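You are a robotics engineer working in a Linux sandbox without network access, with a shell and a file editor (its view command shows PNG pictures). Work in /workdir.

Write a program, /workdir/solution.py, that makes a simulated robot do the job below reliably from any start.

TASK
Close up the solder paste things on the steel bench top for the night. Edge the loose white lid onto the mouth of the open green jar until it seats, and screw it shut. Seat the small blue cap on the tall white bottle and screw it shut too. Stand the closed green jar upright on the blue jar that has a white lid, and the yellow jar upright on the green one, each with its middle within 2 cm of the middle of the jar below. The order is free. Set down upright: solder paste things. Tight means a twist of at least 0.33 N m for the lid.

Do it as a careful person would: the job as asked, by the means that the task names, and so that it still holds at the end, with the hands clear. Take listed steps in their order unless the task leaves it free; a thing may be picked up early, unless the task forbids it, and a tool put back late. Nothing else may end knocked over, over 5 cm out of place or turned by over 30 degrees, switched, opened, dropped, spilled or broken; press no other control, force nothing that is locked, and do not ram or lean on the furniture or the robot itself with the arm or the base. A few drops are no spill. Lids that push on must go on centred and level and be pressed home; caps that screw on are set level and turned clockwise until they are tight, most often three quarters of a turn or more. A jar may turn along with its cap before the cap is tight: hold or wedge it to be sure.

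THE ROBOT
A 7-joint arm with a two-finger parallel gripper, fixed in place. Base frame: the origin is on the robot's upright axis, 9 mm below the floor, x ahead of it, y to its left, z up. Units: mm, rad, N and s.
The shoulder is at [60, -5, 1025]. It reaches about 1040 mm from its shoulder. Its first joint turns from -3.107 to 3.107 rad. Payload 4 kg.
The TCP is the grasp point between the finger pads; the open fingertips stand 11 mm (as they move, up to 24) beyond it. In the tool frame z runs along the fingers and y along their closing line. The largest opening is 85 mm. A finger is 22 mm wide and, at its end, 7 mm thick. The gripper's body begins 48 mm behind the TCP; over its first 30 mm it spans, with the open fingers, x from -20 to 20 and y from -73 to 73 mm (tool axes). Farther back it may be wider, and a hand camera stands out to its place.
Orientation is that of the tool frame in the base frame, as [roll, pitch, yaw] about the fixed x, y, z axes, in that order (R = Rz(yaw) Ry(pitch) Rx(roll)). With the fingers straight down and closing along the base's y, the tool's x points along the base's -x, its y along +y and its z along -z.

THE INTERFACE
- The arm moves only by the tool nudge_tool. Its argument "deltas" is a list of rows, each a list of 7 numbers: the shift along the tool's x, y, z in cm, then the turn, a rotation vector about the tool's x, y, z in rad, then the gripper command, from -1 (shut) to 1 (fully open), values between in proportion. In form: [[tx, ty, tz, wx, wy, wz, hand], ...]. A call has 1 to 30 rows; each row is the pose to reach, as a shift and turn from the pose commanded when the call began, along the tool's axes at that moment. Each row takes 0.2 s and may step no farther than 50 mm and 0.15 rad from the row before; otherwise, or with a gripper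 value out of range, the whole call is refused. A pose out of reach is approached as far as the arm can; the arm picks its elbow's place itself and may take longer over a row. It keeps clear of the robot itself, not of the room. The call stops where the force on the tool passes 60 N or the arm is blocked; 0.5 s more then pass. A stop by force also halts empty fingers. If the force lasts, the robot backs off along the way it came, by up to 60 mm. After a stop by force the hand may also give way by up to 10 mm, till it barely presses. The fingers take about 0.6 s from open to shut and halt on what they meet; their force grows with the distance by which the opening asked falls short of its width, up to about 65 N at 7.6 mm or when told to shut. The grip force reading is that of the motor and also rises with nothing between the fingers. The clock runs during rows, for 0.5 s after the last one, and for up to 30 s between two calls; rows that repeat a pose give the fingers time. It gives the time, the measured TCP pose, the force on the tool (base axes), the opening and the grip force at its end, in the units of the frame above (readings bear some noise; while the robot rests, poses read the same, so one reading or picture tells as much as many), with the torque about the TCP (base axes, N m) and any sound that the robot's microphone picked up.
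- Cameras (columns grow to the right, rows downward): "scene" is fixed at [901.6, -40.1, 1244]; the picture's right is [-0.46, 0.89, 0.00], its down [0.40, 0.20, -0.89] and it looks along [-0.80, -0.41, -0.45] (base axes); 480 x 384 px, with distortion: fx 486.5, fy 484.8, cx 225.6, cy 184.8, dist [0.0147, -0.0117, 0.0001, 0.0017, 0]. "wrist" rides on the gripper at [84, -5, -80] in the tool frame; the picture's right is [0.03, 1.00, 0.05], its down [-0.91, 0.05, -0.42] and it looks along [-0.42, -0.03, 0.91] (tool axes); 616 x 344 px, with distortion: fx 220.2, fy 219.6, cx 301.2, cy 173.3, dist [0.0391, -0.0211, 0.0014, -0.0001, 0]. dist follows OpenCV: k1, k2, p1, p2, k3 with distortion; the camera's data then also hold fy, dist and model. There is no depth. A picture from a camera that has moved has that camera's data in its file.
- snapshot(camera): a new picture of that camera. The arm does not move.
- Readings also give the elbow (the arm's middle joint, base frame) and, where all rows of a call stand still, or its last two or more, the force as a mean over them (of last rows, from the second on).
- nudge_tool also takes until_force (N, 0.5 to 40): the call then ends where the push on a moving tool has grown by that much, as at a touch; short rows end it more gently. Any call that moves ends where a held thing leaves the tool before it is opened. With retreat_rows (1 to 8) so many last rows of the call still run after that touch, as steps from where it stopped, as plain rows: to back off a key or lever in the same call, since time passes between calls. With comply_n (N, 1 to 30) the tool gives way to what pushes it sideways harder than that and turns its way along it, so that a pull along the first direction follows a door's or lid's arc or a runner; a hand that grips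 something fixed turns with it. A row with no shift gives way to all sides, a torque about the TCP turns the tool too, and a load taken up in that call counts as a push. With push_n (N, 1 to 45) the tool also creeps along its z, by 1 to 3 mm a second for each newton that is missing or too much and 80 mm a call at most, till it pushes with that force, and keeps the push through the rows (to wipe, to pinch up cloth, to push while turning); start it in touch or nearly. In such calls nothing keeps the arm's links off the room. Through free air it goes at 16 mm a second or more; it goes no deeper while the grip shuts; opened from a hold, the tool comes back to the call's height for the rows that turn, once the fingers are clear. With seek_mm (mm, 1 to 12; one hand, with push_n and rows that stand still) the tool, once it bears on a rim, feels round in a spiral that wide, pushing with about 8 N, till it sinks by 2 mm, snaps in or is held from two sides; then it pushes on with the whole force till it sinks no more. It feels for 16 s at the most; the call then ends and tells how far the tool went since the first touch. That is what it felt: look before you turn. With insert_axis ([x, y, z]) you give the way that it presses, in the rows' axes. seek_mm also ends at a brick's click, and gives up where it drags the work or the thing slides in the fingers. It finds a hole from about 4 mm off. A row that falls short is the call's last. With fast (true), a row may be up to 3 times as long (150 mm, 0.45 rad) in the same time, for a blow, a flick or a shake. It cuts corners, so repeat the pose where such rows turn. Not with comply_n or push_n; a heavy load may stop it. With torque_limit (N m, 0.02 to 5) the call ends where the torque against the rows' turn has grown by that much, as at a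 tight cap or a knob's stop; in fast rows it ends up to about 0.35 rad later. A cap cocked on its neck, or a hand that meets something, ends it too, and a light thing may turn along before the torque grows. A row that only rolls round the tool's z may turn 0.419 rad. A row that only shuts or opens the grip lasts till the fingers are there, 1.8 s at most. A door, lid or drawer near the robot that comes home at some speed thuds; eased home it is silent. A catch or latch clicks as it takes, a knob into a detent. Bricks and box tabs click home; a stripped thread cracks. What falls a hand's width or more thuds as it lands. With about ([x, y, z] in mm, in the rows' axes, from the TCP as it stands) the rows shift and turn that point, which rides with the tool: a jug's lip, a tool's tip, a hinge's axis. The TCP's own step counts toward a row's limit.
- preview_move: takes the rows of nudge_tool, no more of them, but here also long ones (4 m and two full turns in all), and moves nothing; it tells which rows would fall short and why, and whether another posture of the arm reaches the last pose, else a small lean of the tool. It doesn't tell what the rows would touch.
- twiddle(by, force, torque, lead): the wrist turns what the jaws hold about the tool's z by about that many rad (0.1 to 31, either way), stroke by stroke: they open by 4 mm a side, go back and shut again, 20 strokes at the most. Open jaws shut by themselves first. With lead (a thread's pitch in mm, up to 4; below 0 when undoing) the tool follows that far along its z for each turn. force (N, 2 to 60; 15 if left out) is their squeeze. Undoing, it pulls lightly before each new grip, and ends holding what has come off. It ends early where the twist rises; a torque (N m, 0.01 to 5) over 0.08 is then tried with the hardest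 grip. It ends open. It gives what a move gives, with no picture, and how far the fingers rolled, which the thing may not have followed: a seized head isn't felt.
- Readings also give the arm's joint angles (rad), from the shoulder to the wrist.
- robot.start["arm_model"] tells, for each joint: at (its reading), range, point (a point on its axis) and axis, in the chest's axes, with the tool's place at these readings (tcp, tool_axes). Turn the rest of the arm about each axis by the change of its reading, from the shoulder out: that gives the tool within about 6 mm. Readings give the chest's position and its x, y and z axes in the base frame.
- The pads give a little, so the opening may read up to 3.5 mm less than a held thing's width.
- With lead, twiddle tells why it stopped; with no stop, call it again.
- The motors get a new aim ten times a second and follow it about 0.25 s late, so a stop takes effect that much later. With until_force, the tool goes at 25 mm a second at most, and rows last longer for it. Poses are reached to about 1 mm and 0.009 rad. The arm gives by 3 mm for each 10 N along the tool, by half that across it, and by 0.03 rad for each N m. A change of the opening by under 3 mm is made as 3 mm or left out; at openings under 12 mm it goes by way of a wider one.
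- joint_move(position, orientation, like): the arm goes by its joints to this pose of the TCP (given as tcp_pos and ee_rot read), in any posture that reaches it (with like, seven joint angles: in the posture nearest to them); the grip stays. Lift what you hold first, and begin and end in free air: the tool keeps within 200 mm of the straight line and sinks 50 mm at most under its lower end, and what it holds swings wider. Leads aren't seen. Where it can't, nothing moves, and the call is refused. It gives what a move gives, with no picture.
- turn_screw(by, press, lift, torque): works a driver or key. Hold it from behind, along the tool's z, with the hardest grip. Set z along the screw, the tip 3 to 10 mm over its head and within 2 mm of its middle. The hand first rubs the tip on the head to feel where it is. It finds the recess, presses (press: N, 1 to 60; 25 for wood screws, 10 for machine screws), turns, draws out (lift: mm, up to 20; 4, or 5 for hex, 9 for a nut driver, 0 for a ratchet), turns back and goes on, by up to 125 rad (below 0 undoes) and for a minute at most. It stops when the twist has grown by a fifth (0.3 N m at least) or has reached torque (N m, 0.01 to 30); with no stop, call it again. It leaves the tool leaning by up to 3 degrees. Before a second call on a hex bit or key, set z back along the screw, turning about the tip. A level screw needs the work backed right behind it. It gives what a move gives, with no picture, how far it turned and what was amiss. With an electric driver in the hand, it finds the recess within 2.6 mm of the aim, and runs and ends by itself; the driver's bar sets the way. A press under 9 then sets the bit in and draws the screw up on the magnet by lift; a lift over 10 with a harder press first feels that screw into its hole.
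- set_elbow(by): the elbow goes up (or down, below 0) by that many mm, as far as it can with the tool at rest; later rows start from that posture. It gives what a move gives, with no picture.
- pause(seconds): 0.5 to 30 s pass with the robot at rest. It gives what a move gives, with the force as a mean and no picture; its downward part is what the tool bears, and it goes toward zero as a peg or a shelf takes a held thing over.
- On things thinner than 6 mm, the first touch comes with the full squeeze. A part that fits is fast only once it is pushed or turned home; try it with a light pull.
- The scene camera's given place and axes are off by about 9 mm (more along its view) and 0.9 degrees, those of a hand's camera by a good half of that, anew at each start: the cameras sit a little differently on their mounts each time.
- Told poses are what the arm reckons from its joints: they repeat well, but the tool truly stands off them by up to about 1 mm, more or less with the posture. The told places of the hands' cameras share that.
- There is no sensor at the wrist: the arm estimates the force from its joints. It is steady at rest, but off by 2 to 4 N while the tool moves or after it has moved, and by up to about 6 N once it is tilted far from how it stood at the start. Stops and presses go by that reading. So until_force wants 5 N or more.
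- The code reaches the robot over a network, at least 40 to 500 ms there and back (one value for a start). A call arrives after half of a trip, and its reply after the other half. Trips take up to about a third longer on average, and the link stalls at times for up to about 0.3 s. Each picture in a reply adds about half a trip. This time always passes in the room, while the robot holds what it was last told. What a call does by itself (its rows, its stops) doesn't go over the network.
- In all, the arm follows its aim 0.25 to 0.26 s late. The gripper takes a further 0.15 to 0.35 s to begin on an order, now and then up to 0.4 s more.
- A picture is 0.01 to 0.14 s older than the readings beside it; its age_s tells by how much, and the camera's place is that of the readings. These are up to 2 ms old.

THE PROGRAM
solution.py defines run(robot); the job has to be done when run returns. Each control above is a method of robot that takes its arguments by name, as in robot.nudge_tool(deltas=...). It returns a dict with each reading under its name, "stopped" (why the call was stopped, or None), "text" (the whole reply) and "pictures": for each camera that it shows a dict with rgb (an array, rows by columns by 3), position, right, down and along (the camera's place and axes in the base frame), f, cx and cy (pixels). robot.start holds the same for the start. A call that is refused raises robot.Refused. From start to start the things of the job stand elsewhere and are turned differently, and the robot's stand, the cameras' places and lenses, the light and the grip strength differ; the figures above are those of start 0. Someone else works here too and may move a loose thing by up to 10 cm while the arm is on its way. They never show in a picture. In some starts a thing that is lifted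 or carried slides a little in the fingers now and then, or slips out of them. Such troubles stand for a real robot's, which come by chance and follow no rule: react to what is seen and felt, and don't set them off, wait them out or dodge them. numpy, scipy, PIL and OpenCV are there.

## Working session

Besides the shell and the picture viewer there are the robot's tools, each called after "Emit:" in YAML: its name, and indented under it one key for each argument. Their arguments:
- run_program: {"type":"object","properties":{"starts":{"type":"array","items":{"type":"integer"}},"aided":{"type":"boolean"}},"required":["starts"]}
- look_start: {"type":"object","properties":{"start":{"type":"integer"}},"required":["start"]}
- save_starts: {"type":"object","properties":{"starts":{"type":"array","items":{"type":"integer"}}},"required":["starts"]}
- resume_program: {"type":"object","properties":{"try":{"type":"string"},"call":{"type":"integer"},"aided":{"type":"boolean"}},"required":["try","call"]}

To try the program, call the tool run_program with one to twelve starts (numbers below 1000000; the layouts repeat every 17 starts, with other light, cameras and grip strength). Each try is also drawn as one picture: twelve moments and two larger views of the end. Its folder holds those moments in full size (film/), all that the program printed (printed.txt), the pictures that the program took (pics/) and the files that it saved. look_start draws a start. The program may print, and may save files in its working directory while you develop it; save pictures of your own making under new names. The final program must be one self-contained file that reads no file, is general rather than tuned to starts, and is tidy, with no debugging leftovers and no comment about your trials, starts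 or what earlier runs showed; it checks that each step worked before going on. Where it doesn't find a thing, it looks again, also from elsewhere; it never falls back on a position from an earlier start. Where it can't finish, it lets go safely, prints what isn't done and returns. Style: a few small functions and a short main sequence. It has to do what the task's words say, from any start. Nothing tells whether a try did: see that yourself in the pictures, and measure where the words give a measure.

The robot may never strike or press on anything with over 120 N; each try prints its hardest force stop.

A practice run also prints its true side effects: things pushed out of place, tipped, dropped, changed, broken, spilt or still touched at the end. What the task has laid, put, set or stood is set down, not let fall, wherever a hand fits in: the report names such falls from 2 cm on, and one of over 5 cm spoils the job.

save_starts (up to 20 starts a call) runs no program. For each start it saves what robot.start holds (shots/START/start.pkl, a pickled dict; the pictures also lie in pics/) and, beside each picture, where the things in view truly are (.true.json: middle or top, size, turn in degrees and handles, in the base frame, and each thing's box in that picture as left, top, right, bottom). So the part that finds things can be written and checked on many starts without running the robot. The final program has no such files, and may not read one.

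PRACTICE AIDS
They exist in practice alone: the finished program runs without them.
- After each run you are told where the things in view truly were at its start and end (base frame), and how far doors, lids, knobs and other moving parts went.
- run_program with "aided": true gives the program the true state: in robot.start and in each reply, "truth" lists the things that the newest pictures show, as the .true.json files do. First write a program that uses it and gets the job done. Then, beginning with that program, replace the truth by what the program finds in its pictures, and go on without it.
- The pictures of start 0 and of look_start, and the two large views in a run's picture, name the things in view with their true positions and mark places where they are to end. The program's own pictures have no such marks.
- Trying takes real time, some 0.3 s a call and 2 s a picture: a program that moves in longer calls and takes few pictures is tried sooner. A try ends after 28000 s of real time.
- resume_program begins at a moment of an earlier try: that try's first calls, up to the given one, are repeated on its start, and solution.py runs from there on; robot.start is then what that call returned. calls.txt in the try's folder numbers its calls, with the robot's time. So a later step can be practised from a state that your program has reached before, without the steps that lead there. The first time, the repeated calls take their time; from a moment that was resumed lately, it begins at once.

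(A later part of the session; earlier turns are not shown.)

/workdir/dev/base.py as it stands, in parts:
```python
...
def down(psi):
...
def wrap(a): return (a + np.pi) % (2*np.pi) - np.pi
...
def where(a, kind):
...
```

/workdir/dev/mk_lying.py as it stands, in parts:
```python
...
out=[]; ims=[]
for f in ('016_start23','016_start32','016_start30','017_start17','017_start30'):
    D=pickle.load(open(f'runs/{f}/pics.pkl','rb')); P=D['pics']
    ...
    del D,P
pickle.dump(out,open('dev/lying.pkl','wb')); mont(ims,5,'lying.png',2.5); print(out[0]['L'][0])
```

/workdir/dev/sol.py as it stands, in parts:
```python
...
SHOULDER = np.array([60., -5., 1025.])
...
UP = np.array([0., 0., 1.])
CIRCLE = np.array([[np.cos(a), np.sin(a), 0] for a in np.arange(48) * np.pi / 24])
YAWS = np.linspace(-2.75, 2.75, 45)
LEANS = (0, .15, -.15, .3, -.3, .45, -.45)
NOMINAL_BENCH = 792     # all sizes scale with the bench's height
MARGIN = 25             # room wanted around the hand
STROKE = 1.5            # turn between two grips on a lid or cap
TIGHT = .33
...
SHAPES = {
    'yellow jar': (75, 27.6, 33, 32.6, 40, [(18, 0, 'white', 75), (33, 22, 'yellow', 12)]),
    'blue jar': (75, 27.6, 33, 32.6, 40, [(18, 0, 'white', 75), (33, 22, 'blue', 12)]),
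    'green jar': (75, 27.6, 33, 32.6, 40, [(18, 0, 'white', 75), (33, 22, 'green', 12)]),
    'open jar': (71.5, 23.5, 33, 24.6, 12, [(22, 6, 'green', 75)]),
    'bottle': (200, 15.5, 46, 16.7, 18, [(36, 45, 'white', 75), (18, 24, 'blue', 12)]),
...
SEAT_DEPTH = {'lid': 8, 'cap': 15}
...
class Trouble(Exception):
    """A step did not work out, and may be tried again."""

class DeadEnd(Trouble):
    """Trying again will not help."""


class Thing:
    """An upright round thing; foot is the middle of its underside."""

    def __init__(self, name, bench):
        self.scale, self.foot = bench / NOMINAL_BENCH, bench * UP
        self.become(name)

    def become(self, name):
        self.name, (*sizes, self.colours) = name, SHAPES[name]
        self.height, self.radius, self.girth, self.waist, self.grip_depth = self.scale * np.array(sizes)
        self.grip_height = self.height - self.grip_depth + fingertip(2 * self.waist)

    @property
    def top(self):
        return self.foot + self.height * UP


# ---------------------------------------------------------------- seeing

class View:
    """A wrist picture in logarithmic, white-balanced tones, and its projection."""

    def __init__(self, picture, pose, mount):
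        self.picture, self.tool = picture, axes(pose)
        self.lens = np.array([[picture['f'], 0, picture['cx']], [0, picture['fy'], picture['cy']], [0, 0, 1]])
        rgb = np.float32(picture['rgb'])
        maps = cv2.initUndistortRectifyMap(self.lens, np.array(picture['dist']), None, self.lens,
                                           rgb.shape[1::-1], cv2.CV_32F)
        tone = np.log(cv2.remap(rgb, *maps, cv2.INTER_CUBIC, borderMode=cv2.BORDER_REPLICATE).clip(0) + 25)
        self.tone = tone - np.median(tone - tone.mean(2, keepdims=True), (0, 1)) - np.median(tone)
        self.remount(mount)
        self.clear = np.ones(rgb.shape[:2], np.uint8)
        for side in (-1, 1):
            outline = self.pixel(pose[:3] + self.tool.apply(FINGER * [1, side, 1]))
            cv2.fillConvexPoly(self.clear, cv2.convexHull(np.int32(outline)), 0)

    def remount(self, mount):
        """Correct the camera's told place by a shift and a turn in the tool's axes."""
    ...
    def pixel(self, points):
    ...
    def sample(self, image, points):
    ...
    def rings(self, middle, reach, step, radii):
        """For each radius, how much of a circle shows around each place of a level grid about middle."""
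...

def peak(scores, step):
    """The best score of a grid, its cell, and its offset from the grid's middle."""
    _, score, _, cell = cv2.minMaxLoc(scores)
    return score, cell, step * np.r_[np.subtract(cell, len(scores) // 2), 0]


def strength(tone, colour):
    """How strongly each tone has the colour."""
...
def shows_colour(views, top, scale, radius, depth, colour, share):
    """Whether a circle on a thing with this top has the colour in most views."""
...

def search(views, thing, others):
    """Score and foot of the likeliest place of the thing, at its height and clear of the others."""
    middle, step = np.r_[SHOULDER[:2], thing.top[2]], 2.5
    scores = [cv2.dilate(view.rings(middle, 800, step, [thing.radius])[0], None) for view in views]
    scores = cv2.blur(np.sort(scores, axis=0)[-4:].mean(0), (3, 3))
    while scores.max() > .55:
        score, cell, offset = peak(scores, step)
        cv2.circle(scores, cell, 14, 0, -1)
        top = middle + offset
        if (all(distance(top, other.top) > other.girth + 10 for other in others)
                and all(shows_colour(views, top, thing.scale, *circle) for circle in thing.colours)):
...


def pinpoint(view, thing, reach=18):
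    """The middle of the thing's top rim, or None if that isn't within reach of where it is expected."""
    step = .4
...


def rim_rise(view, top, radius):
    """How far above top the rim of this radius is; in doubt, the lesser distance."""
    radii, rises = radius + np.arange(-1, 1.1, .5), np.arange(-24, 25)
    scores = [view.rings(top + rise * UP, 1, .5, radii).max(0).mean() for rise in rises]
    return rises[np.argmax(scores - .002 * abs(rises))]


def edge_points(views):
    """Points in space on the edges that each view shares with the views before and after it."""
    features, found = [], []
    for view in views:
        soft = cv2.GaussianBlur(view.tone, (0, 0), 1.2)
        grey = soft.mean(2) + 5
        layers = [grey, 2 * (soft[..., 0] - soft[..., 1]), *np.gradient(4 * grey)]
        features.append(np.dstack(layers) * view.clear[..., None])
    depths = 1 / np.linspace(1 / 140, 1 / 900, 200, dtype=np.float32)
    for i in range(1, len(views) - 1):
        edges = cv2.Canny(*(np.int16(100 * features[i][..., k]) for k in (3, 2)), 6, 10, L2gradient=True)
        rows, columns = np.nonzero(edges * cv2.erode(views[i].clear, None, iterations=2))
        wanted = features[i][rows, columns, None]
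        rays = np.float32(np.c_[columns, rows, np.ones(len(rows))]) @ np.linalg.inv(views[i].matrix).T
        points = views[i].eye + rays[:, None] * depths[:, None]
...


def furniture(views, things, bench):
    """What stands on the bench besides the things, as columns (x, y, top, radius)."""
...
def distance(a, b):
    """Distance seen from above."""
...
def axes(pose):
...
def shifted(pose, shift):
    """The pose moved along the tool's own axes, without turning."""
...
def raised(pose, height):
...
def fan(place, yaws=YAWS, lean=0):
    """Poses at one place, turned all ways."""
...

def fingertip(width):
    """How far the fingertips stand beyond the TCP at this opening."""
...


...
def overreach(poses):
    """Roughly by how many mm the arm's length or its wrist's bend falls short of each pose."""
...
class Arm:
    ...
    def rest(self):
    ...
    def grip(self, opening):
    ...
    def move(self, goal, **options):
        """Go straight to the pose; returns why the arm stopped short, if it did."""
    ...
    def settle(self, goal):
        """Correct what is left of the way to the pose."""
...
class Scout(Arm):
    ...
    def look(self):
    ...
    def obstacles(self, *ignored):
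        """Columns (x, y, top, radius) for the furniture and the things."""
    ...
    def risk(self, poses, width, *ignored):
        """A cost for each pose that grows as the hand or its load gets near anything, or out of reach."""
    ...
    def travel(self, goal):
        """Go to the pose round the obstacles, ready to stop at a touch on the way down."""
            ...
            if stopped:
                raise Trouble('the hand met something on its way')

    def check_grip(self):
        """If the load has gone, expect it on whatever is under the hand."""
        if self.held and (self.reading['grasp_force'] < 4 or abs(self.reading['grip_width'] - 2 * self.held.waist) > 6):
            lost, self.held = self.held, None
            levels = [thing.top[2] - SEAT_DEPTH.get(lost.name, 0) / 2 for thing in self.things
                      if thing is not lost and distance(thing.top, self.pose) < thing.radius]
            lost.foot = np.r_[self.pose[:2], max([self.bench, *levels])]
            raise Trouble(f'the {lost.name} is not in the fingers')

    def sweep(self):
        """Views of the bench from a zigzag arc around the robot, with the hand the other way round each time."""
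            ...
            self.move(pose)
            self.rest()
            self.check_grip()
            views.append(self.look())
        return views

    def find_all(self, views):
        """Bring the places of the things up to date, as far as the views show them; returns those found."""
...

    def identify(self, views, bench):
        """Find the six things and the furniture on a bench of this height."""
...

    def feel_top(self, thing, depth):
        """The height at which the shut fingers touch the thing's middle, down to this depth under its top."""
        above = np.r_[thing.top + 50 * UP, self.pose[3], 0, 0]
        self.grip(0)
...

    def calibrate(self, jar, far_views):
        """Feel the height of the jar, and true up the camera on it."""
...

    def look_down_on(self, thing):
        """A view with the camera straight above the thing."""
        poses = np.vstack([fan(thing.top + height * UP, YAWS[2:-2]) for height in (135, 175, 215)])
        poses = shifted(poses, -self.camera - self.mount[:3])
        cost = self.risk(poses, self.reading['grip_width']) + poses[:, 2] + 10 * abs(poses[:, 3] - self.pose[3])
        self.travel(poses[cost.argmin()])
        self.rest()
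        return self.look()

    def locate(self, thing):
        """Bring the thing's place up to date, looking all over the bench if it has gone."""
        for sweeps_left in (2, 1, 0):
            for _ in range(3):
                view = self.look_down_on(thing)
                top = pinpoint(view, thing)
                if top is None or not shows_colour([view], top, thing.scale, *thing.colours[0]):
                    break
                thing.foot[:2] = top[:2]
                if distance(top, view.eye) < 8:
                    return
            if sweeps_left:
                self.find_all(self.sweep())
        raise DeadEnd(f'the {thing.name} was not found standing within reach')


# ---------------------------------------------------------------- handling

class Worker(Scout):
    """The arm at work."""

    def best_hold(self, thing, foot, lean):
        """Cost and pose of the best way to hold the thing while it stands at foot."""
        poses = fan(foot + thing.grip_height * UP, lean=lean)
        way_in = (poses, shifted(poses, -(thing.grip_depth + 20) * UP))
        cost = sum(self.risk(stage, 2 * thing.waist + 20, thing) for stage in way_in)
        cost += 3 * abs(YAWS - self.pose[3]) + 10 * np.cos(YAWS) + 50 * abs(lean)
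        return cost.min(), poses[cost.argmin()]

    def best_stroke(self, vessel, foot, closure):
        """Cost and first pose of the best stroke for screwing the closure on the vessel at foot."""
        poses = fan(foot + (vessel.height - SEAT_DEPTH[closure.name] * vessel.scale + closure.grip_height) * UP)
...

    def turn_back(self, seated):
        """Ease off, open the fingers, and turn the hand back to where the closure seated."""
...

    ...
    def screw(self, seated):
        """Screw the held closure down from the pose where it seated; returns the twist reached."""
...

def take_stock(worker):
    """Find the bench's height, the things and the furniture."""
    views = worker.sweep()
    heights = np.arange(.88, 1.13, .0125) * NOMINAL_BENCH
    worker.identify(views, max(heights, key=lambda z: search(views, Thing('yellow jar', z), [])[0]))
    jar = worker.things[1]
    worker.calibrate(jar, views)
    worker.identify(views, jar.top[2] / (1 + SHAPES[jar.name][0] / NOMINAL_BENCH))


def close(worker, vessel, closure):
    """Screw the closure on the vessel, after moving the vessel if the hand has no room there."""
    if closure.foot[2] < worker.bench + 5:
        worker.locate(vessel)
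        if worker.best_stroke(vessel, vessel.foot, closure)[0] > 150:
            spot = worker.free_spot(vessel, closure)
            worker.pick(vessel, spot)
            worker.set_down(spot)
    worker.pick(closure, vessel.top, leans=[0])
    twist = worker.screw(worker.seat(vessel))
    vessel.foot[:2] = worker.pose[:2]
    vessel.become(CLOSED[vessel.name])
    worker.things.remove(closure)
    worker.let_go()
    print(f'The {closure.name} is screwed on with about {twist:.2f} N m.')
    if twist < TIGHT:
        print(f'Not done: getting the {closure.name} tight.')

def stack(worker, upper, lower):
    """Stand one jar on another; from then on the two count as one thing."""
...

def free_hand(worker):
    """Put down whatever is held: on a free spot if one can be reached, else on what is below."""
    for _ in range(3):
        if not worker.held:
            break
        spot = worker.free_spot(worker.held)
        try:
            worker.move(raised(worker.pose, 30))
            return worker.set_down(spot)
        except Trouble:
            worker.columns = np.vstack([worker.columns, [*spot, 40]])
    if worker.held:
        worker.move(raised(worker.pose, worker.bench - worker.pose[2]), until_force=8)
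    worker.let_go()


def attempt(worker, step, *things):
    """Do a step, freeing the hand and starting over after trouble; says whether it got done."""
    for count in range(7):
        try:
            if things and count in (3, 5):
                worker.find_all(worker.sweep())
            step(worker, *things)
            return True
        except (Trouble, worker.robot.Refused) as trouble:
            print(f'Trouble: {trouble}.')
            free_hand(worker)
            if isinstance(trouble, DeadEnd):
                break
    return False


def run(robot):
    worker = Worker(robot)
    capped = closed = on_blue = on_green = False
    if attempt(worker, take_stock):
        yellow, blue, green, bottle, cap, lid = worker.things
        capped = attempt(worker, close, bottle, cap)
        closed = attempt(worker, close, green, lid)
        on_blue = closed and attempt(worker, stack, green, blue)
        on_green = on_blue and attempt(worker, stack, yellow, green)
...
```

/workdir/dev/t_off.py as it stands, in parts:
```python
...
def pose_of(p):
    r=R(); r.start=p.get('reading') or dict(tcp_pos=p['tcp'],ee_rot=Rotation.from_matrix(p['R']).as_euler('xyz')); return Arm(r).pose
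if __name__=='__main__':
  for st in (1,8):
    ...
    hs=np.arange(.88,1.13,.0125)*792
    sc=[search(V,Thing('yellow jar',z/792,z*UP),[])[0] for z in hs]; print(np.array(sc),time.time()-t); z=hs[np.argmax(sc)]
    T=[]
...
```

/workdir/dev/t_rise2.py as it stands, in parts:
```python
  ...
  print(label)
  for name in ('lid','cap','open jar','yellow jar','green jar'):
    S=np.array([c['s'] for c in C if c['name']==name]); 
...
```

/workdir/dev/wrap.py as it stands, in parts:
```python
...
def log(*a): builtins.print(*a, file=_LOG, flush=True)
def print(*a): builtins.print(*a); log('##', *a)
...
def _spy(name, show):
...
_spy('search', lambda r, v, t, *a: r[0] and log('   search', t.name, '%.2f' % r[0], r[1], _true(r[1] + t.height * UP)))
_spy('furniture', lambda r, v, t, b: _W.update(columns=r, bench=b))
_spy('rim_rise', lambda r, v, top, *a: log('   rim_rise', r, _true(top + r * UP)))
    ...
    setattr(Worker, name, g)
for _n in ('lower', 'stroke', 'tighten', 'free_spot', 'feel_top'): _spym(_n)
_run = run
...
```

View /workdir/pics/lying.png

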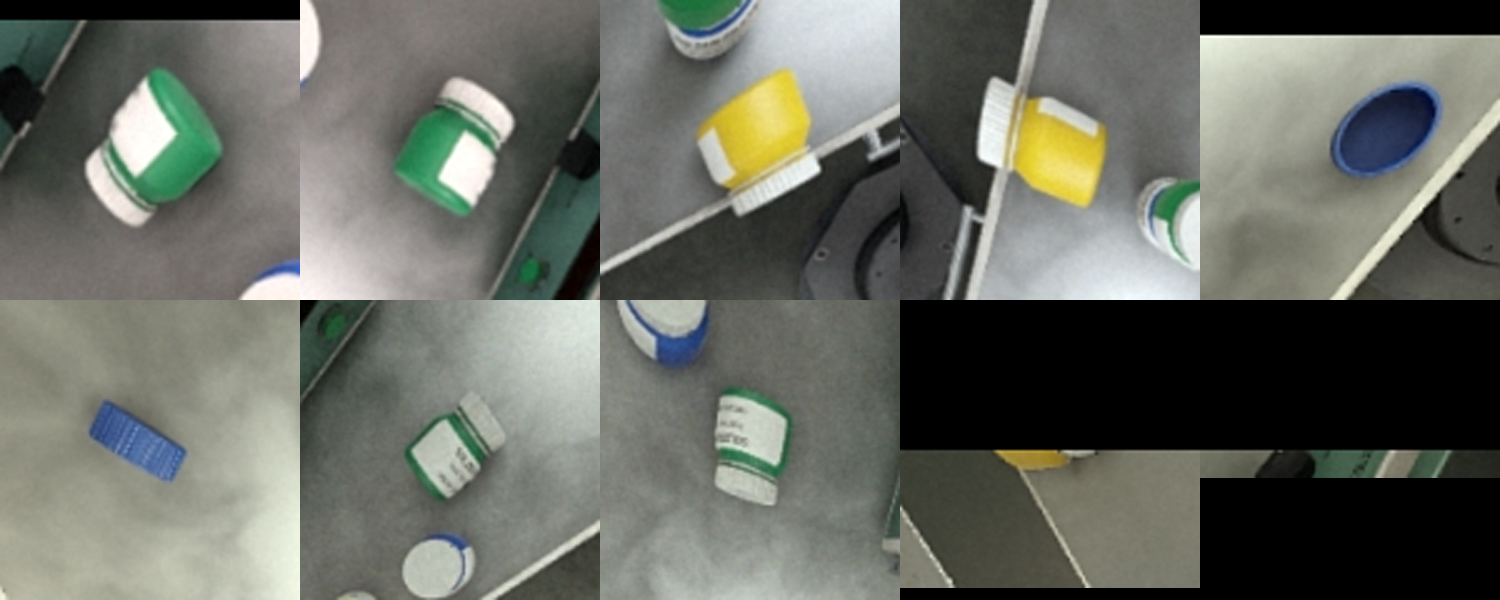

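```bash
cd /workdir; cat > dev/t_lying.py <<'EOF'
import sys; sys.path.insert(0,'dev')
from t_off import *
def edge_field(tone, step):
    gx, gy = (cv2.Sobel(tone, -1, *order, scale=1 / 8) for order in ((1, 0), (0, 1)))
    xx, yy, xy = (cv2.transform(a, np.ones((1, 3))) for a in (gx * gx, gy * gy, gx * gy))
    contrast = cv2.dilate(xx + yy, None, iterations=int(1.7 / step)) + 4e-5 * step
    return np.dstack([xx - yy, 2 * xy]) / contrast[..., None]

def outline(thing):
    along = np.linspace(-.5, .5, 7)
    side = np.c_[along * thing.height, np.where(along > .2, thing.radius, thing.girth), 0 * along]
    arc, end = CIRCLE[4:24:4, [2, 0, 1]], [thing.height / 2, 0, 0]
    return np.float32([*side, *(end + thing.radius * arc), *(side[::-1] * [1, -1, 1]), *-(end + thing.girth * arc), side[0]])

def outline_fit(view, corners, middles, axis):
    rays = middles - view.eye
    across = np.cross(axis, rays)
    across /= np.linalg.norm(across, axis=1, keepdims=True)
    frames = np.stack([axis + 0 * rays, across, np.sign(rays @ axis)[:, None] * np.cross(axis, across)], 1)
    points = corners @ np.float32(frames) + middles[:, None]
    sides = np.diff(view.pixel(points) @ [1, 1j])
    edges = view.sample(view.edges, (points[:, 1:] + points[:, :-1]) / 2) @ [1, -1j]
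    return -(edges * sides ** 2 / (abs(sides) + .01)).real.sum(1) / abs(sides).sum(1)

def search_fallen(views, thing, columns):
    grid = np.float32(thing.foot + thing.girth * UP + 4 * np.dstack(np.meshgrid(*[range(-90, 91)] * 2, 0)))
    tint = np.sort([strength(view.sample(view.tone, grid), thing.colours[-1][2]) for view in views], 0)[-4]
    middles = grid[cv2.dilate(tint, None, iterations=int(thing.girth / 4)) > .15]
    middles = middles[(distance(middles[:, None], columns) > columns[:, 3] + thing.girth / 2).all(1)]
    res=[]
    for axis in (*CIRCLE,-UP):
        m=middles+np.float32(abs(axis[2])*(thing.height/2-thing.girth)*UP)
        s=np.sort([outline_fit(view,outline(thing),m,axis) for view in views],0)[-4:].mean(0)
        res.append((s.max(),m[s.argmax()],axis,s))
    return res,middles
if __name__=='__main__':
  for c in pickle.load(open('dev/lying.pkl','rb')):
    V=[View(p,pose_of(p),c['mount']) for p in c['pics']]; b=c['bench']
    for v in V: v.edges=edge_field(v.tone,2.5)*v.clear[...,None]
    name='cap' if c['L'][0]['name']=='lid' else 'yellow jar' if c['f'] in('016_start32','017_start30') else 'green jar'
    th=Thing(name,b); true=np.array(c['L'][0]['centre']); th.foot[:2]=true[:2]+[-61,-42]
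    t=time.time(); res,m=search_fallen(V,th,np.zeros((0,4))); best=max(res,key=lambda r:r[0]); k=[r[0] for r in res].index(best[0])
    u=np.array(c['L'][-1]['centre'])-true
    far=max(r[3][distance(m,true)>25].max(initial=0) for r in res)
    print(c['f'],name,len(m),'%.1fs'%(time.time()-t),'score %.2f opp %.2f down %.2f far %.2f'%(best[0],res[(k+24)%48][0],res[-1][0],far),best[1]-true,best[2],u/(np.linalg.norm(u)+1e-9),'standing %.2f'%search(V,th,[])[0],search(V,th,[])[1][:2]-true[:2])
EOF
python dev/t_lying.py
```

```text
016_start23 green jar 2645 5.3s score 0.84 opp 0.70 down 0.59 far 0.61 [ 3.   2.  -0.3] [1. 0. 0.] [1.   0.03 0.  ] standing 0.00 [-61. -42.]
016_start23 green jar 3623 7.4s score 0.81 opp 0.68 down 0.54 far 0.62 [ 3.  -2.  -0.3] [1. 0. 0.] [1.   0.03 0.  ] standing 0.00 [-61. -42.]
016_start32 yellow jar 3576 7.1s score 0.80 opp 0.65 down 0.56 far 0.50 [-1.   2.   0.5] [-0.79  0.61  0.  ] [-0.78  0.63  0.03] standing 0.00 [-61. -42.]
016_start32 yellow jar 1210 2.6s score 0.77 opp 0.67 down 0.51 far 0.49 [-1.   2.   0.5] [-0.79  0.61  0.  ] [-0.78  0.63  0.03] standing 0.00 [-61. -42.]
016_start30 cap 992 2.0s score 0.92 opp 0.82 down 0.92 far 0.50 [-1.    2.   -0.52] [-0. -0. -1.] [0. 0. 0.] standing 0.93 [1. 0.]
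016_start30 cap 2945 5.7s score 0.93 opp 0.93 down 0.45 far 0.46 [-1.   -2.   -0.72] [ 0.79 -0.61  0.  ] [0. 0. 0.] standing 0.00 [-61. -42.]
017_start17 green jar 2262 4.5s score 0.74 opp 0.70 down 0.59 far 0.49 [-5.   -2.   -0.83] [-0.99 -0.13  0.  ] [-1.  -0.1  0. ] standing 0.58 [-0.5  6. ]
017_start17 green jar 3118 6.2s score 0.69 opp 0.58 down 0.50 far 0.58 [-1.    2.   -0.83] [-0.99 -0.13  0.  ] [-1.  -0.1  0. ] standing 0.00 [-61. -42.]
017_start30 yellow jar 2511 5.4s score 0.78 opp 0.76 down 0.63 far 0.63 [-1.    2.   -0.72] [-0.92  0.38  0.  ] [0. 0. 0.] standing 0.00 [-61. -42.]
017_start30 yellow jar 1762 3.5s score 0.77 opp 0.75 down 0.43 far 0.54 [-1.    2.   -0.72] [-0.92  0.38  0.  ] [0. 0. 0.] standing 0.00 [-61. -42.]
```

```bash
cd /workdir; cp dev/sol.py dev/sol_v3.py; python - <<'EOF'
s=open('dev/sol.py').read()
def rep(a,b,n=1):
    global s
    assert s.count(a)>=1,a
    if n==1: assert s.count(a)==1,a
    s=s.replace(a,b)
def between(a,b,new):
    global s
    i=s.index(a); j=s.index(b,i) if b else len(s)
    s=s[:i]+new+s[j:]

rep("LEANS = (0, .15, -.15, .3, -.3, .45, -.45)\n","LEANS = np.linspace(-.6, .6, 9)\nQUARTER_TURN = (.56, -1.01)   # leans that keep the hand and its camera off the bench\n")
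rep("""NOMINAL_BENCH = 792     # all sizes scale with the bench's height
MARGIN = 25             # room wanted around the hand
STROKE = 1.5            # turn""","""NOMINAL_BENCH = 792           # all sizes scale with the bench's height
MARGIN = 25                   # room wanted around the hand
STROKE = 1.5                  # turn""")
rep("33, 32.6, 40,","33, 32, 40,",3)
rep('''class DeadEnd(Trouble):''','''class Surprise(Trouble):
    """The things are not where they were thought to be."""


class DeadEnd(Trouble):''')
between('class Thing:','# ---------------------------------------------------------------- seeing','''class Thing:
    """A round thing; foot is the point that it stands on, and axis the way from its bottom to its top."""

    def __init__(self, name, bench):
        self.scale, self.foot, self.axis, self.in_doubt = bench / NOMINAL_BENCH, bench * UP, UP, False
        self.become(name)

    def become(self, name):
        self.name, (*sizes, self.colours) = name, SHAPES[name]
        self.height, self.radius, self.girth, self.waist, self.grip_depth = self.scale * np.array(sizes)
        self.grip_height = self.height - self.grip_depth + fingertip(2 * self.waist)

    @property
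    def top(self):
        return self.foot + self.height * UP

    @property
    def middle_height(self):
        return self.height / 2 if abs(self.axis[2]) > .5 else self.girth


''')
rep('''        self.remount(mount)
        self.clear = np.ones''','''        self.edges = edge_field(self.tone, 2.5)
        self.remount(mount)
        self.clear = np.ones''')
between("        gx, gy = (cv2.Sobel(tone, -1","def peak(",'''        cos, sin = cv2.split(edge_field(tone, step)) * cv2.warpPerspective(self.clear, **warp)
        y, x = step * (np.indices((2 * border + 1,) * 2) - border)
        kernels = [np.exp(2j * np.arctan2(y, x) - ((np.hypot(x, y) - r) / step) ** 2) for r in radii]
        scores = [(cv2.filter2D(cos, -1, k.real) + cv2.filter2D(sin, -1, k.imag)) / abs(k).sum() for k in kernels]
        return np.float32(scores)[:, border:-border, border:-border]


def edge_field(tone, step):
    """Cosine and sine of twice the edge's angle at each pixel, fading where it is faint or beside a stronger one."""
    gx, gy = (cv2.Sobel(tone, -1, *order, scale=1 / 8) for order in ((1, 0), (0, 1)))
    xx, yy, xy = (cv2.transform(a, np.ones((1, 3))) for a in (gx * gx, gy * gy, gx * gy))
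    contrast = cv2.dilate(xx + yy, None, iterations=int(1.7 / step)) + 4e-5 * step
    return np.dstack([xx - yy, 2 * xy]) / contrast[..., None]


''')
between("def search(views","def pinpoint(",'''def search(views, thing, bench, others):
    """Score, foot and axis of the likeliest place for the thing to stand on the bench, clear of the others."""
    middle, step = np.r_[SHOULDER[:2], bench + thing.height], 2.5
    scores = [cv2.dilate(view.rings(middle, 850, step, [thing.radius])[0], None) for view in views]
    scores = cv2.blur(np.sort(scores, axis=0)[-4:].mean(0), (3, 3))
    while scores.max() > .55:
        score, cell, offset = peak(scores, step)
        cv2.circle(scores, cell, 14, 0, -1)
        top = middle + offset
        if (all(distance(top, other.top) > other.girth + 10 for other in others)
                and all(shows_colour(views, top, thing.scale, *circle) for circle in thing.colours)):
            return score, top - thing.height * UP, UP
    return 0, None, None


def outline_fit(view, thing, middles, axis):
    """How well the picture's edges follow the thing's outline, with its middle at each of these places."""
    side = [(along * thing.height, thing.radius if along > .2 else thing.girth, 0) for along in np.linspace(-.5, .5, 7)]
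    arc, end = CIRCLE[4:24:4, [2, 0, 1]], [thing.height / 2, 0, 0]
    corners = [*side, *(end + thing.radius * arc), *np.multiply(side, [1, -1, 1])[::-1], *-(end + thing.girth * arc)]
    rays = middles - view.eye
    across = np.cross(axis, rays) / np.linalg.norm(np.cross(axis, rays), axis=1, keepdims=True)
    frames = np.stack([axis + 0 * rays, across, np.sign(rays @ axis)[:, None] * np.cross(axis, across)], 1)
    points = np.float32([*corners, side[0]] @ frames + middles[:, None])
    pieces = np.diff(view.pixel(points) @ [1, 1j])
    edges = view.sample(view.edges, (points[:, 1:] + points[:, :-1]) / 2) @ [1, -1j]
    return -(edges * pieces ** 2 / (abs(pieces) + .01)).real.sum(1) / abs(pieces).sum(1)


def search_fallen(views, thing, bench, columns):
    """Score, foot and axis of the likeliest place for the thing to lie on its side or upside down."""
    feet = np.r_[thing.foot[:2], bench] + 4 * np.dstack(np.meshgrid(*[range(-90, 91)] * 2, 0))
    tints = [strength(view.sample(view.tone, feet + thing.girth * UP), thing.colours[-1][2]) for view in views]
    feet = feet[cv2.dilate(np.sort(tints, axis=0)[-4], None, iterations=int(thing.girth / 4)) > .15]
    for column in columns:
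        feet = feet[distance(feet, column) > column[3] + 10]
    best = 0, None, None
    for axis in (*CIRCLE, -UP) if len(feet) else ():
        middles = feet + (thing.height / 2 if axis[2] else thing.girth) * UP
        scores = np.sort([outline_fit(view, thing, middles, axis) for view in views], axis=0)[-4:].mean(0)
        if scores.max() > max(best[0], .6):
            best = scores.max(), feet[scores.argmax()], axis
    return best


''')
between("def rim_rise(","def edge_points(",'''def rim_rise(view, top, radius):
    """How far above top the rim of a held thing is; in doubt, the lesser distance."""
    view.clear[:] = 1   # the fingers don't hide what is between them
    rises = np.arange(-24, 25)
    scores = [view.rings(top + rise * UP, 1, 1, [radius - 1, radius, radius + 1]).max() for rise in rises]
    return rises[np.argmax(scores - .002 * abs(rises))]


''')
rep('''def fingertip(width):''','''def athwart(thing, foot, yaws, lean):
    """Poses that hold a fallen thing by its middle."""
    poses = fan(foot + max(thing.middle_height, 16) * UP, yaws, lean)
    return shifted(poses, (thing.grip_depth / 2 - fingertip(2 * thing.girth)) * UP)


def fingertip(width):''')
rep('''                raise Trouble('the hand met something on its way')''','''                raise Surprise('the hand met something on its way')''')
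between("    def check_grip(self):","    def sweep(self):",'''    def check_grip(self):
        """If the load has gone, expect it on whatever is under the hand."""
        load, width = self.held, self.reading['grip_width']
        if load and not (self.reading['grasp_force'] > 4 and 2 * load.waist - 6 < width < 2 * load.girth + 6):
            levels = [thing.top[2] - SEAT_DEPTH.get(load.name, 0) / 2 for thing in self.things
                      if thing is not load and distance(thing.top, self.pose) < thing.radius]
            self.held, load.in_doubt, load.foot = None, True, np.r_[self.pose[:2], max([self.bench, *levels])]
            raise Trouble(f'the {load.name} is not in the fingers')

''')
rep('''            self.rest()
            self.check_grip()
            views.append(self.look())''','''            self.rest()
            views.append(self.look())''')
between("        found = []\n        for thing in self.things:\n            thing.foot[2] = self.bench","    def identify(",'''        found = []
        for thing in self.things:
            sightings = [search(views, thing, self.bench, found)]
            if thing.in_doubt and sightings[0][0] < .7:
                sightings.append(search_fallen(views, thing, self.bench, self.obstacles(thing)))
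            score, *place = max(sightings, key=lambda sighting: sighting[0])
            if score:
                thing.foot, thing.axis = place
                found.append(thing)
        return found

''')
between("        above = np.r_[thing.top + 50 * UP, self.pose[3], 0, 0]","    def calibrate(",'''        poses = fan(thing.top + fingertip(0) * UP)
        pose = poses[np.argmin(self.risk(poses, 0, thing) + abs(YAWS - self.pose[3]))]
        self.grip(0)
        self.travel(raised(pose, 26))
        self.move(raised(pose, -depth), until_force=6)
        top = self.pose[2] - fingertip(0)
        self.move(raised(pose, 26))
        self.grip(85)
        return top

''')
between("    def look_down_on(self, thing):","    def turn_back(",'''    def look_down_on(self, thing):
        """A view with the camera straight above the thing."""
        poses = [fan(thing.top + height * UP, YAWS[2:-2], lean) for height in (135, 175, 215) for lean in (0, -.3, -.6)]
        poses = shifted(np.vstack(poses), -self.camera - self.mount[:3])
        cost = poses[:, 2] + 10 * abs(poses[:, 3] - self.pose[3]) + 500 * abs(poses[:, 5])
        self.travel(poses[np.argmin(cost + self.risk(poses, self.reading['grip_width']))])
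        self.rest()
        return self.look()

    def locate(self, thing):
        """Bring the thing's place up to date by looking down on it."""
        for _ in range(3):
            view = self.look_down_on(thing)
            top = pinpoint(view, thing)
            if top is None or not shows_colour([view], top, thing.scale, *thing.colours[0]):
                break
            correction, thing.foot[:2] = distance(top, thing.top), top[:2]
            if correction < 8:
                return
        thing.in_doubt = True
        raise Surprise(f'the {thing.name} is not standing where it was')


# ---------------------------------------------------------------- handling

class Worker(Scout):
    """The arm at work."""

    def best_hold(self, thing, foot, lean):
        """Cost and pose of the best way to hold the thing while it stands at foot."""
        poses = fan(foot + (thing.grip_height + 6 * abs(lean)) * UP, lean=lean)
        way_in = (poses, shifted(poses, -(thing.grip_depth + 20) * UP))
        cost = sum(self.risk(stage, 2 * thing.waist + 20, thing) for stage in way_in)
        cost += 3 * abs(YAWS - self.pose[3]) + 10 * np.cos(YAWS) + 50 * abs(lean)
        return cost.min(), poses[cost.argmin()]

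    def best_stroke(self, vessel, foot, closure):
        """Cost and first pose of the best stroke for screwing the closure on the vessel at foot."""
        poses = fan(foot + (vessel.height - SEAT_DEPTH[closure.name] * vessel.scale + closure.grip_height) * UP)
        cost = self.risk(poses, 2 * closure.waist + 20, vessel, closure) + 10 * (1 + np.cos(YAWS))
        cost += 100 * overreach(raised(poses, 30))
        count = round(STROKE / (YAWS[1] - YAWS[0]))
        worst = np.lib.stride_tricks.sliding_window_view(cost, count + 1).max(1)
        return worst.min(), poses[worst.argmin() + count]

    def best_tipping(self, thing, foot):
        """Cost and yaw of the best way to tip a thing that lies at foot; the wrist is best swung sideways."""
        cost = sum(self.risk(athwart(thing, foot, YAWS, lean), 85, thing) for lean in np.linspace(*QUARTER_TURN, 3))
        cost += 100 * np.cos(YAWS) ** 2
        return cost.min(), YAWS[cost.argmin()]

    def free_spot(self, thing, plan):
        """A near place with room for the thing and for the plan, amid the things' places and so on the bench."""
        mixes = np.random.default_rng(0).dirichlet([.5] * len(self.homes), 300) @ self.homes
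        spots = np.r_[thing.foot[:2], self.bench] + np.linspace(0, 1, 300)[:, None] * (mixes - thing.foot) * (1 - UP)
        columns = self.obstacles(thing)
        gaps = (distance(spots[:, None], columns) - columns[:, 3]).min(1) - thing.girth
        cost = (40 - gaps).clip(0) ** 2 + .1 * distance(spots, thing.foot) + [plan(spot)[0] for spot in spots]
        return spots[cost.argmin()]

    def approach(self, pose, width, gap):
        """Open the fingers for a thing of this width, and go to this gap before the pose."""
        self.grip(width + 20)
        self.travel(shifted(pose, -gap * UP))
        self.settle(shifted(pose, -gap * UP))

    def grasp(self, thing, pose, width):
        """Go on to the pose, grip the thing and lift it."""
        if self.move(pose, until_force=8):
            raise Surprise(f'the hand met something on its way to the {thing.name}')
        self.settle(pose)
        self.grip(width - 7)
        self.held, self.hold = thing, pose
        self.check_grip()
        self.move(raised(pose, 25))
        self.check_grip()

    def pick(self, thing, destination, leans=LEANS):
        """Take the thing, with a lean that suits both its place and its destination."""
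        self.locate(thing)
        ends = (thing.foot, destination)
        lean = min(leans, key=lambda lean: sum(self.best_hold(thing, foot, lean)[0] for foot in ends))
        pose = self.best_hold(thing, thing.foot, lean)[1]
        self.approach(pose, 2 * thing.waist, thing.grip_depth + 20)
        if thing.foot[2] < self.bench + 5 and pinpoint(self.look(), thing, 3) is None:
            raise Trouble(f'the {thing.name} is not under the hand')
        self.grasp(thing, pose, 2 * thing.waist)

    def lower(self, pose, clearance):
        """Lower the load from this far above the pose till it bears."""
        self.settle(raised(pose, clearance))
        touched = self.move(raised(pose, -28), until_force=8)
        self.check_grip()
        if not touched:
            raise Surprise(f'there is nothing under the {self.held.name}')

    def proud(self, pose):
        """How far the load stands above its place for this pose, also if it has slid in the fingers."""
        top = self.pose[:3] + (self.held.height - self.held.grip_height) * UP
        return self.pose[2] - pose[2] + rim_rise(self.look(), top, self.held.radius)

    def set_down(self, foot):
        """Stand the load at foot, and let go once it bears there."""
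        pose = self.best_hold(self.held, foot, self.hold[5])[1]
        self.travel(raised(pose, 25))
        self.lower(pose, 25)
        if self.pose[2] > pose[2] + 5 and self.proud(pose) > 8:
            raise Surprise(f'something is in the way of the {self.held.name}')
        self.held.foot = np.array(foot)
        self.let_go()

    def let_go(self):
        """Open the fingers and draw them clear."""
        depth, self.held = self.held.grip_depth if self.held else 40, None
        self.grip(self.reading['grip_width'] + 20)
        self.move(shifted(self.pose, -(depth + 25) * UP))
        self.grip(85)

    def turn_over(self, thing, pose, spot, yaw, lean):
        """Take a fallen thing in this pose, and lay it on the spot with the hand at this yaw and lean."""
        self.approach(pose, 2 * thing.girth + 10, 80)
        self.grasp(thing, pose, 2 * thing.girth)
        axis, offset = axes(pose).inv().apply([thing.axis, thing.foot + thing.middle_height * UP - pose[:3]]) * [1, 0, 1]
        thing.axis = axes(np.r_[spot, yaw, 0, lean]).apply(axis)
        goal = athwart(thing, spot, [yaw], lean)[0]
        self.travel(raised(goal, 25))
        self.lower(goal, 25)
        thing.foot[:2] = shifted(self.pose, offset)[:2]
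        self.let_go()

    def stand_up(self, thing):
        """Carry a fallen thing to a roomy spot, and tip it upright there by quarter turns."""
        spot = self.free_spot(thing, lambda foot: self.best_tipping(thing, foot))
        yaw = self.best_tipping(thing, spot)[1]
        poses = np.vstack([athwart(thing, thing.foot, YAWS, lean) for lean in LEANS[:-1]])
        poses = poses[abs(axes(poses).apply([0, 1, 0]) @ thing.axis) < .07]
        pose = poses[np.argmin(self.risk(poses, 85, thing) + 50 * abs(poses[:, 5]))]
        self.turn_over(thing, pose, spot, yaw, pose[5])
        while thing.axis[2] < .5:
            toward_camera = axes(np.r_[spot, yaw, 0, 0]).inv().apply(thing.axis)[0] > 0
            before, after = QUARTER_TURN if toward_camera else QUARTER_TURN[::-1]
            self.turn_over(thing, athwart(thing, thing.foot, [yaw], before)[0], spot, yaw, after)

    def seat(self, vessel):
        """Edge the held closure about on the vessel's mouth till it sinks on; returns the pose there."""
        self.locate(vessel)
        depth = SEAT_DEPTH[self.held.name] * vessel.scale
        pose, clearance = self.best_stroke(vessel, vessel.foot, self.held)[1], depth + 15
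        self.travel(raised(pose, clearance))
        for offset in (0 * UP, *(1.5 * CIRCLE[::8]), *(3 * CIRCLE[2::4])):
            self.lower(shifted(pose, offset), clearance)
            if self.proud(pose) < depth / 2:
                return np.r_[self.pose[:2], pose[2:]]
            clearance = self.pose[2] - pose[2] + 5
        raise Trouble(f'the {self.held.name} did not seat')

''')
between("def take_stock(worker):","    twist = worker.screw(",'''def take_stock(worker):
    """Find the bench's height, the things and the furniture."""
    views = worker.sweep()
    heights = np.arange(.88, 1.13, .0125) * NOMINAL_BENCH
    worker.identify(views, max(heights, key=lambda z: search(views, Thing('yellow jar', z), z, [])[0]))
    jar = min(worker.things[:2], key=lambda jar: distance(jar.foot, SHOULDER))
    worker.calibrate(jar, views)
    worker.identify(views, jar.top[2] / (1 + SHAPES[jar.name][0] / NOMINAL_BENCH))


def make_room(worker, thing, plan):
    """Move the thing if the plan for it is too cramped or too far off where it stands."""
    if plan(thing.foot)[0] > 150:
        spot = worker.free_spot(thing, plan)
        worker.pick(thing, spot)
        worker.set_down(spot)


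def close(worker, vessel, closure):
    """Seat the closure on the vessel and screw it tight."""
    if closure.foot[2] < worker.bench + 5:
        worker.locate(vessel)
        make_room(worker, vessel, lambda foot: worker.best_stroke(vessel, foot, closure))
        make_room(worker, closure, lambda foot: worker.best_hold(closure, foot, 0))
    worker.pick(closure, vessel.top, leans=[0])
''')
between("def free_hand(worker):","def run(robot):",'''def free_hand(worker):
    """Put down whatever is held: on a free spot if one can be reached, else on what is below."""
    for _ in range(3):
        if not worker.held:
            break
        spot = worker.free_spot(worker.held, lambda foot: worker.best_hold(worker.held, foot, worker.hold[5]))
        try:
            worker.move(raised(worker.pose, 30))
            return worker.set_down(spot)
        except Trouble:
            worker.columns = np.vstack([worker.columns, [*spot, 0]])
    if worker.held:
        worker.move(raised(worker.pose, worker.bench - worker.pose[2]), until_force=8)
    worker.let_go()


def look_around(worker, things):
    """Look all over the bench till those of the things that are in doubt are found."""
    for _ in range(2):
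        found = worker.find_all(worker.sweep())
        missing = [thing.name for thing in things if thing.in_doubt and thing not in found]
        if not missing:
            return
    raise DeadEnd(f'the {missing[0]} is nowhere to be seen')


def put_right(worker, thing):
    """See that a thing that may have fallen is upright; a lid or cap that feels hollow is not."""
    if thing.axis[2] < .5:
        worker.stand_up(thing)
    worker.locate(thing)
    if thing.name in SEAT_DEPTH and worker.feel_top(thing, 10) < worker.bench + thing.height - 6:
        thing.axis = -UP
        raise Trouble(f'the {thing.name} is upside down')
    thing.in_doubt = False


def attempt(worker, step, *things):
    """Do a step, putting things right and starting over after trouble; says whether it got done."""
    surprised = False
    for _ in range(10):
        try:
            if things and surprised:
                look_around(worker, things)
            for thing in things:
                if thing.in_doubt:
                    put_right(worker, thing)
            step(worker, *things)
            return True
        except (Trouble, worker.robot.Refused) as trouble:
            print(f'Trouble: {trouble}.')
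            free_hand(worker)
            surprised = isinstance(trouble, Surprise)
            if isinstance(trouble, DeadEnd):
                break
    return False


''')
open('dev/sol.py','w').write(s)

w=open('dev/wrap.py').read()
w=w.replace("for _n in ('lower', 'stroke',","for _n in ('proud', 'stroke',")
w=w.replace("_spy('furniture'","_spy('search_fallen', lambda r, v, t, *a: log('   FALLEN', t.name, *r))\n_spy('furniture'")
open('dev/wrap.py','w').write(w)
EOF
wc -l dev/sol.py; python -m pyflakes dev/sol.py 2>&1 | head; awk 'length>120' dev/sol.py
cat > dev/t_lying2.py <<'EOF'
import sys; sys.path.insert(0,'dev')
from t_off import *
for c in pickle.load(open('dev/lying.pkl','rb'))[::2]+pickle.load(open('dev/lying.pkl','rb'))[5:6]:
    V=[View(p,pose_of(p),c['mount']) for p in c['pics']]; b=c['bench']
    name='cap' if c['L'][0]['name']=='lid' else 'yellow jar' if c['f'] in('016_start32','017_start30') else 'green jar'
    th=Thing(name,b); true=np.array(c['L'][0]['centre']); th.foot[:2]=true[:2]+[-61,-42]
    t=time.time(); r=search_fallen(V,th,b,np.zeros((0,4))); print(c['f'],r[0],r[1]-true,r[2],time.time()-t,search(V,Thing('blue jar',b),b,[]))
    print(max(np.count_nonzero(cv2.Canny(*(np.int16(100*g) for g in np.gradient(4*cv2.GaussianBlur(v.tone,(0,0),1.2).mean(2))[::-1]),6,10,L2gradient=True)) for v in V), V[0].tone.shape)
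EOF
python dev/t_lying2.py
```

```text
876 dev/sol.py
python3.13: No module named pyflakes
        axis, offset = axes(pose).inv().apply([thing.axis, thing.foot + thing.middle_height * UP - pose[:3]]) * [1, 0, 1]
016_start23 0.8351202026938717 [  3.     2.   -36.37] [1. 0. 0.] 5.457772970199585 (0.9263730645179749, array([ 427.5 , -330.  ,  865.63]), array([0., 0., 1.]))
17731 (344, 616, 3)
016_start32 0.8087871471654615 [ -1.     2.   -33.52] [-0.79  0.61  0.  ] 7.341047048568726 (0, None, None)
19963 (344, 616, 3)
016_start30 0.9240720101149698 [ -1.     2.   -12.25] [-0. -0. -1.] 2.1167688369750977 (0.8661725521087646, array([ 380.  , -377.5 ,  852.75]), array([0., 0., 1.]))
17476 (344, 616, 3)
017_start17 0.7756695753580842 [ -1.    -2.   -32.35] [-0.99 -0.13  0.  ] 4.344992399215698 (0.918048083782196, array([ 427.5 , -357.5 ,  756.65]), array([0., 0., 1.]))
24341 (344, 616, 3)
017_start30 0.7774608036908248 [ -1.     2.   -36.25] [-0.92  0.38  0.  ] 5.157163381576538 (0, None, None)
18048 (344, 616, 3)
016_start30 0.9262619849685025 [ -1.    -2.   -22.25] [ 0.79 -0.61  0.  ] 5.834081411361694 (0.8424009084701538, array([ 380.  , -380.  ,  852.75]), array([0., 0., 1.]))
17695 (344, 616, 3)
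```

```bash
cd /workdir; python - <<'EOF'
s=open('dev/sol.py').read()
def rep(a,b):
    global s
    assert s.count(a)==1,a
    s=s.replace(a,b)
rep('''        rows, columns = np.nonzero(edges * cv2.erode(views[i].clear, None, iterations=2))
''','''        pixels = np.argwhere(edges * cv2.erode(views[i].clear, None, iterations=2))
        rows, columns = pixels[::1 + len(pixels) // 30000].T
''')
rep('''        axis, offset = axes(pose).inv().apply([thing.axis, thing.foot + thing.middle_height * UP - pose[:3]]) * [1, 0, 1]
''','''        middle = thing.foot + thing.middle_height * UP
        axis, offset = axes(pose).inv().apply([thing.axis, middle - pose[:3]]) * [1, 0, 1]
''')
open('dev/sol.py','w').write(s)
EOF
cat > dev/knock.py <<'EOF'

# ================= test: lay things over, forget it, and let the program put them right
def _knock(worker, thing, turns, yaw):
    home = thing.foot.copy()
    spot = worker.free_spot(thing, lambda foot: worker.best_tipping(thing, foot))
    cost, y = worker.best_tipping(thing, spot)
    print('KNOCK', thing.name, turns, spot.round(), round(cost), y)
    worker.pick(thing, spot); worker.set_down(spot)
    for _ in range(turns):
        worker.turn_over(thing, athwart(thing, thing.foot, [y], .56)[0], spot, y, -1.01)
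    worker.turn_over(thing, athwart(thing, thing.foot, [y], 0)[0], home, yaw, 0)
    thing.axis, thing.in_doubt = UP, True
def run(robot):
    worker = Worker(robot)
    attempt(worker, take_stock)
    yellow, blue, green, bottle, cap, lid = worker.things
    rng = np.random.default_rng(int(worker.bench * 100))
    for thing, turns in ((yellow, 1), (cap, 1), (lid, 2)):
        _knock(worker, thing, turns, rng.choice([-1, 1]) * rng.uniform(1.4, 2.7))
        print('RIGHTED', attempt(worker, lambda w, t: None, thing))
EOF
cat dev/sol.py dev/knock.py dev/wrap.py > solution.py; python -c "import solution"
```

```text
(no output)
```

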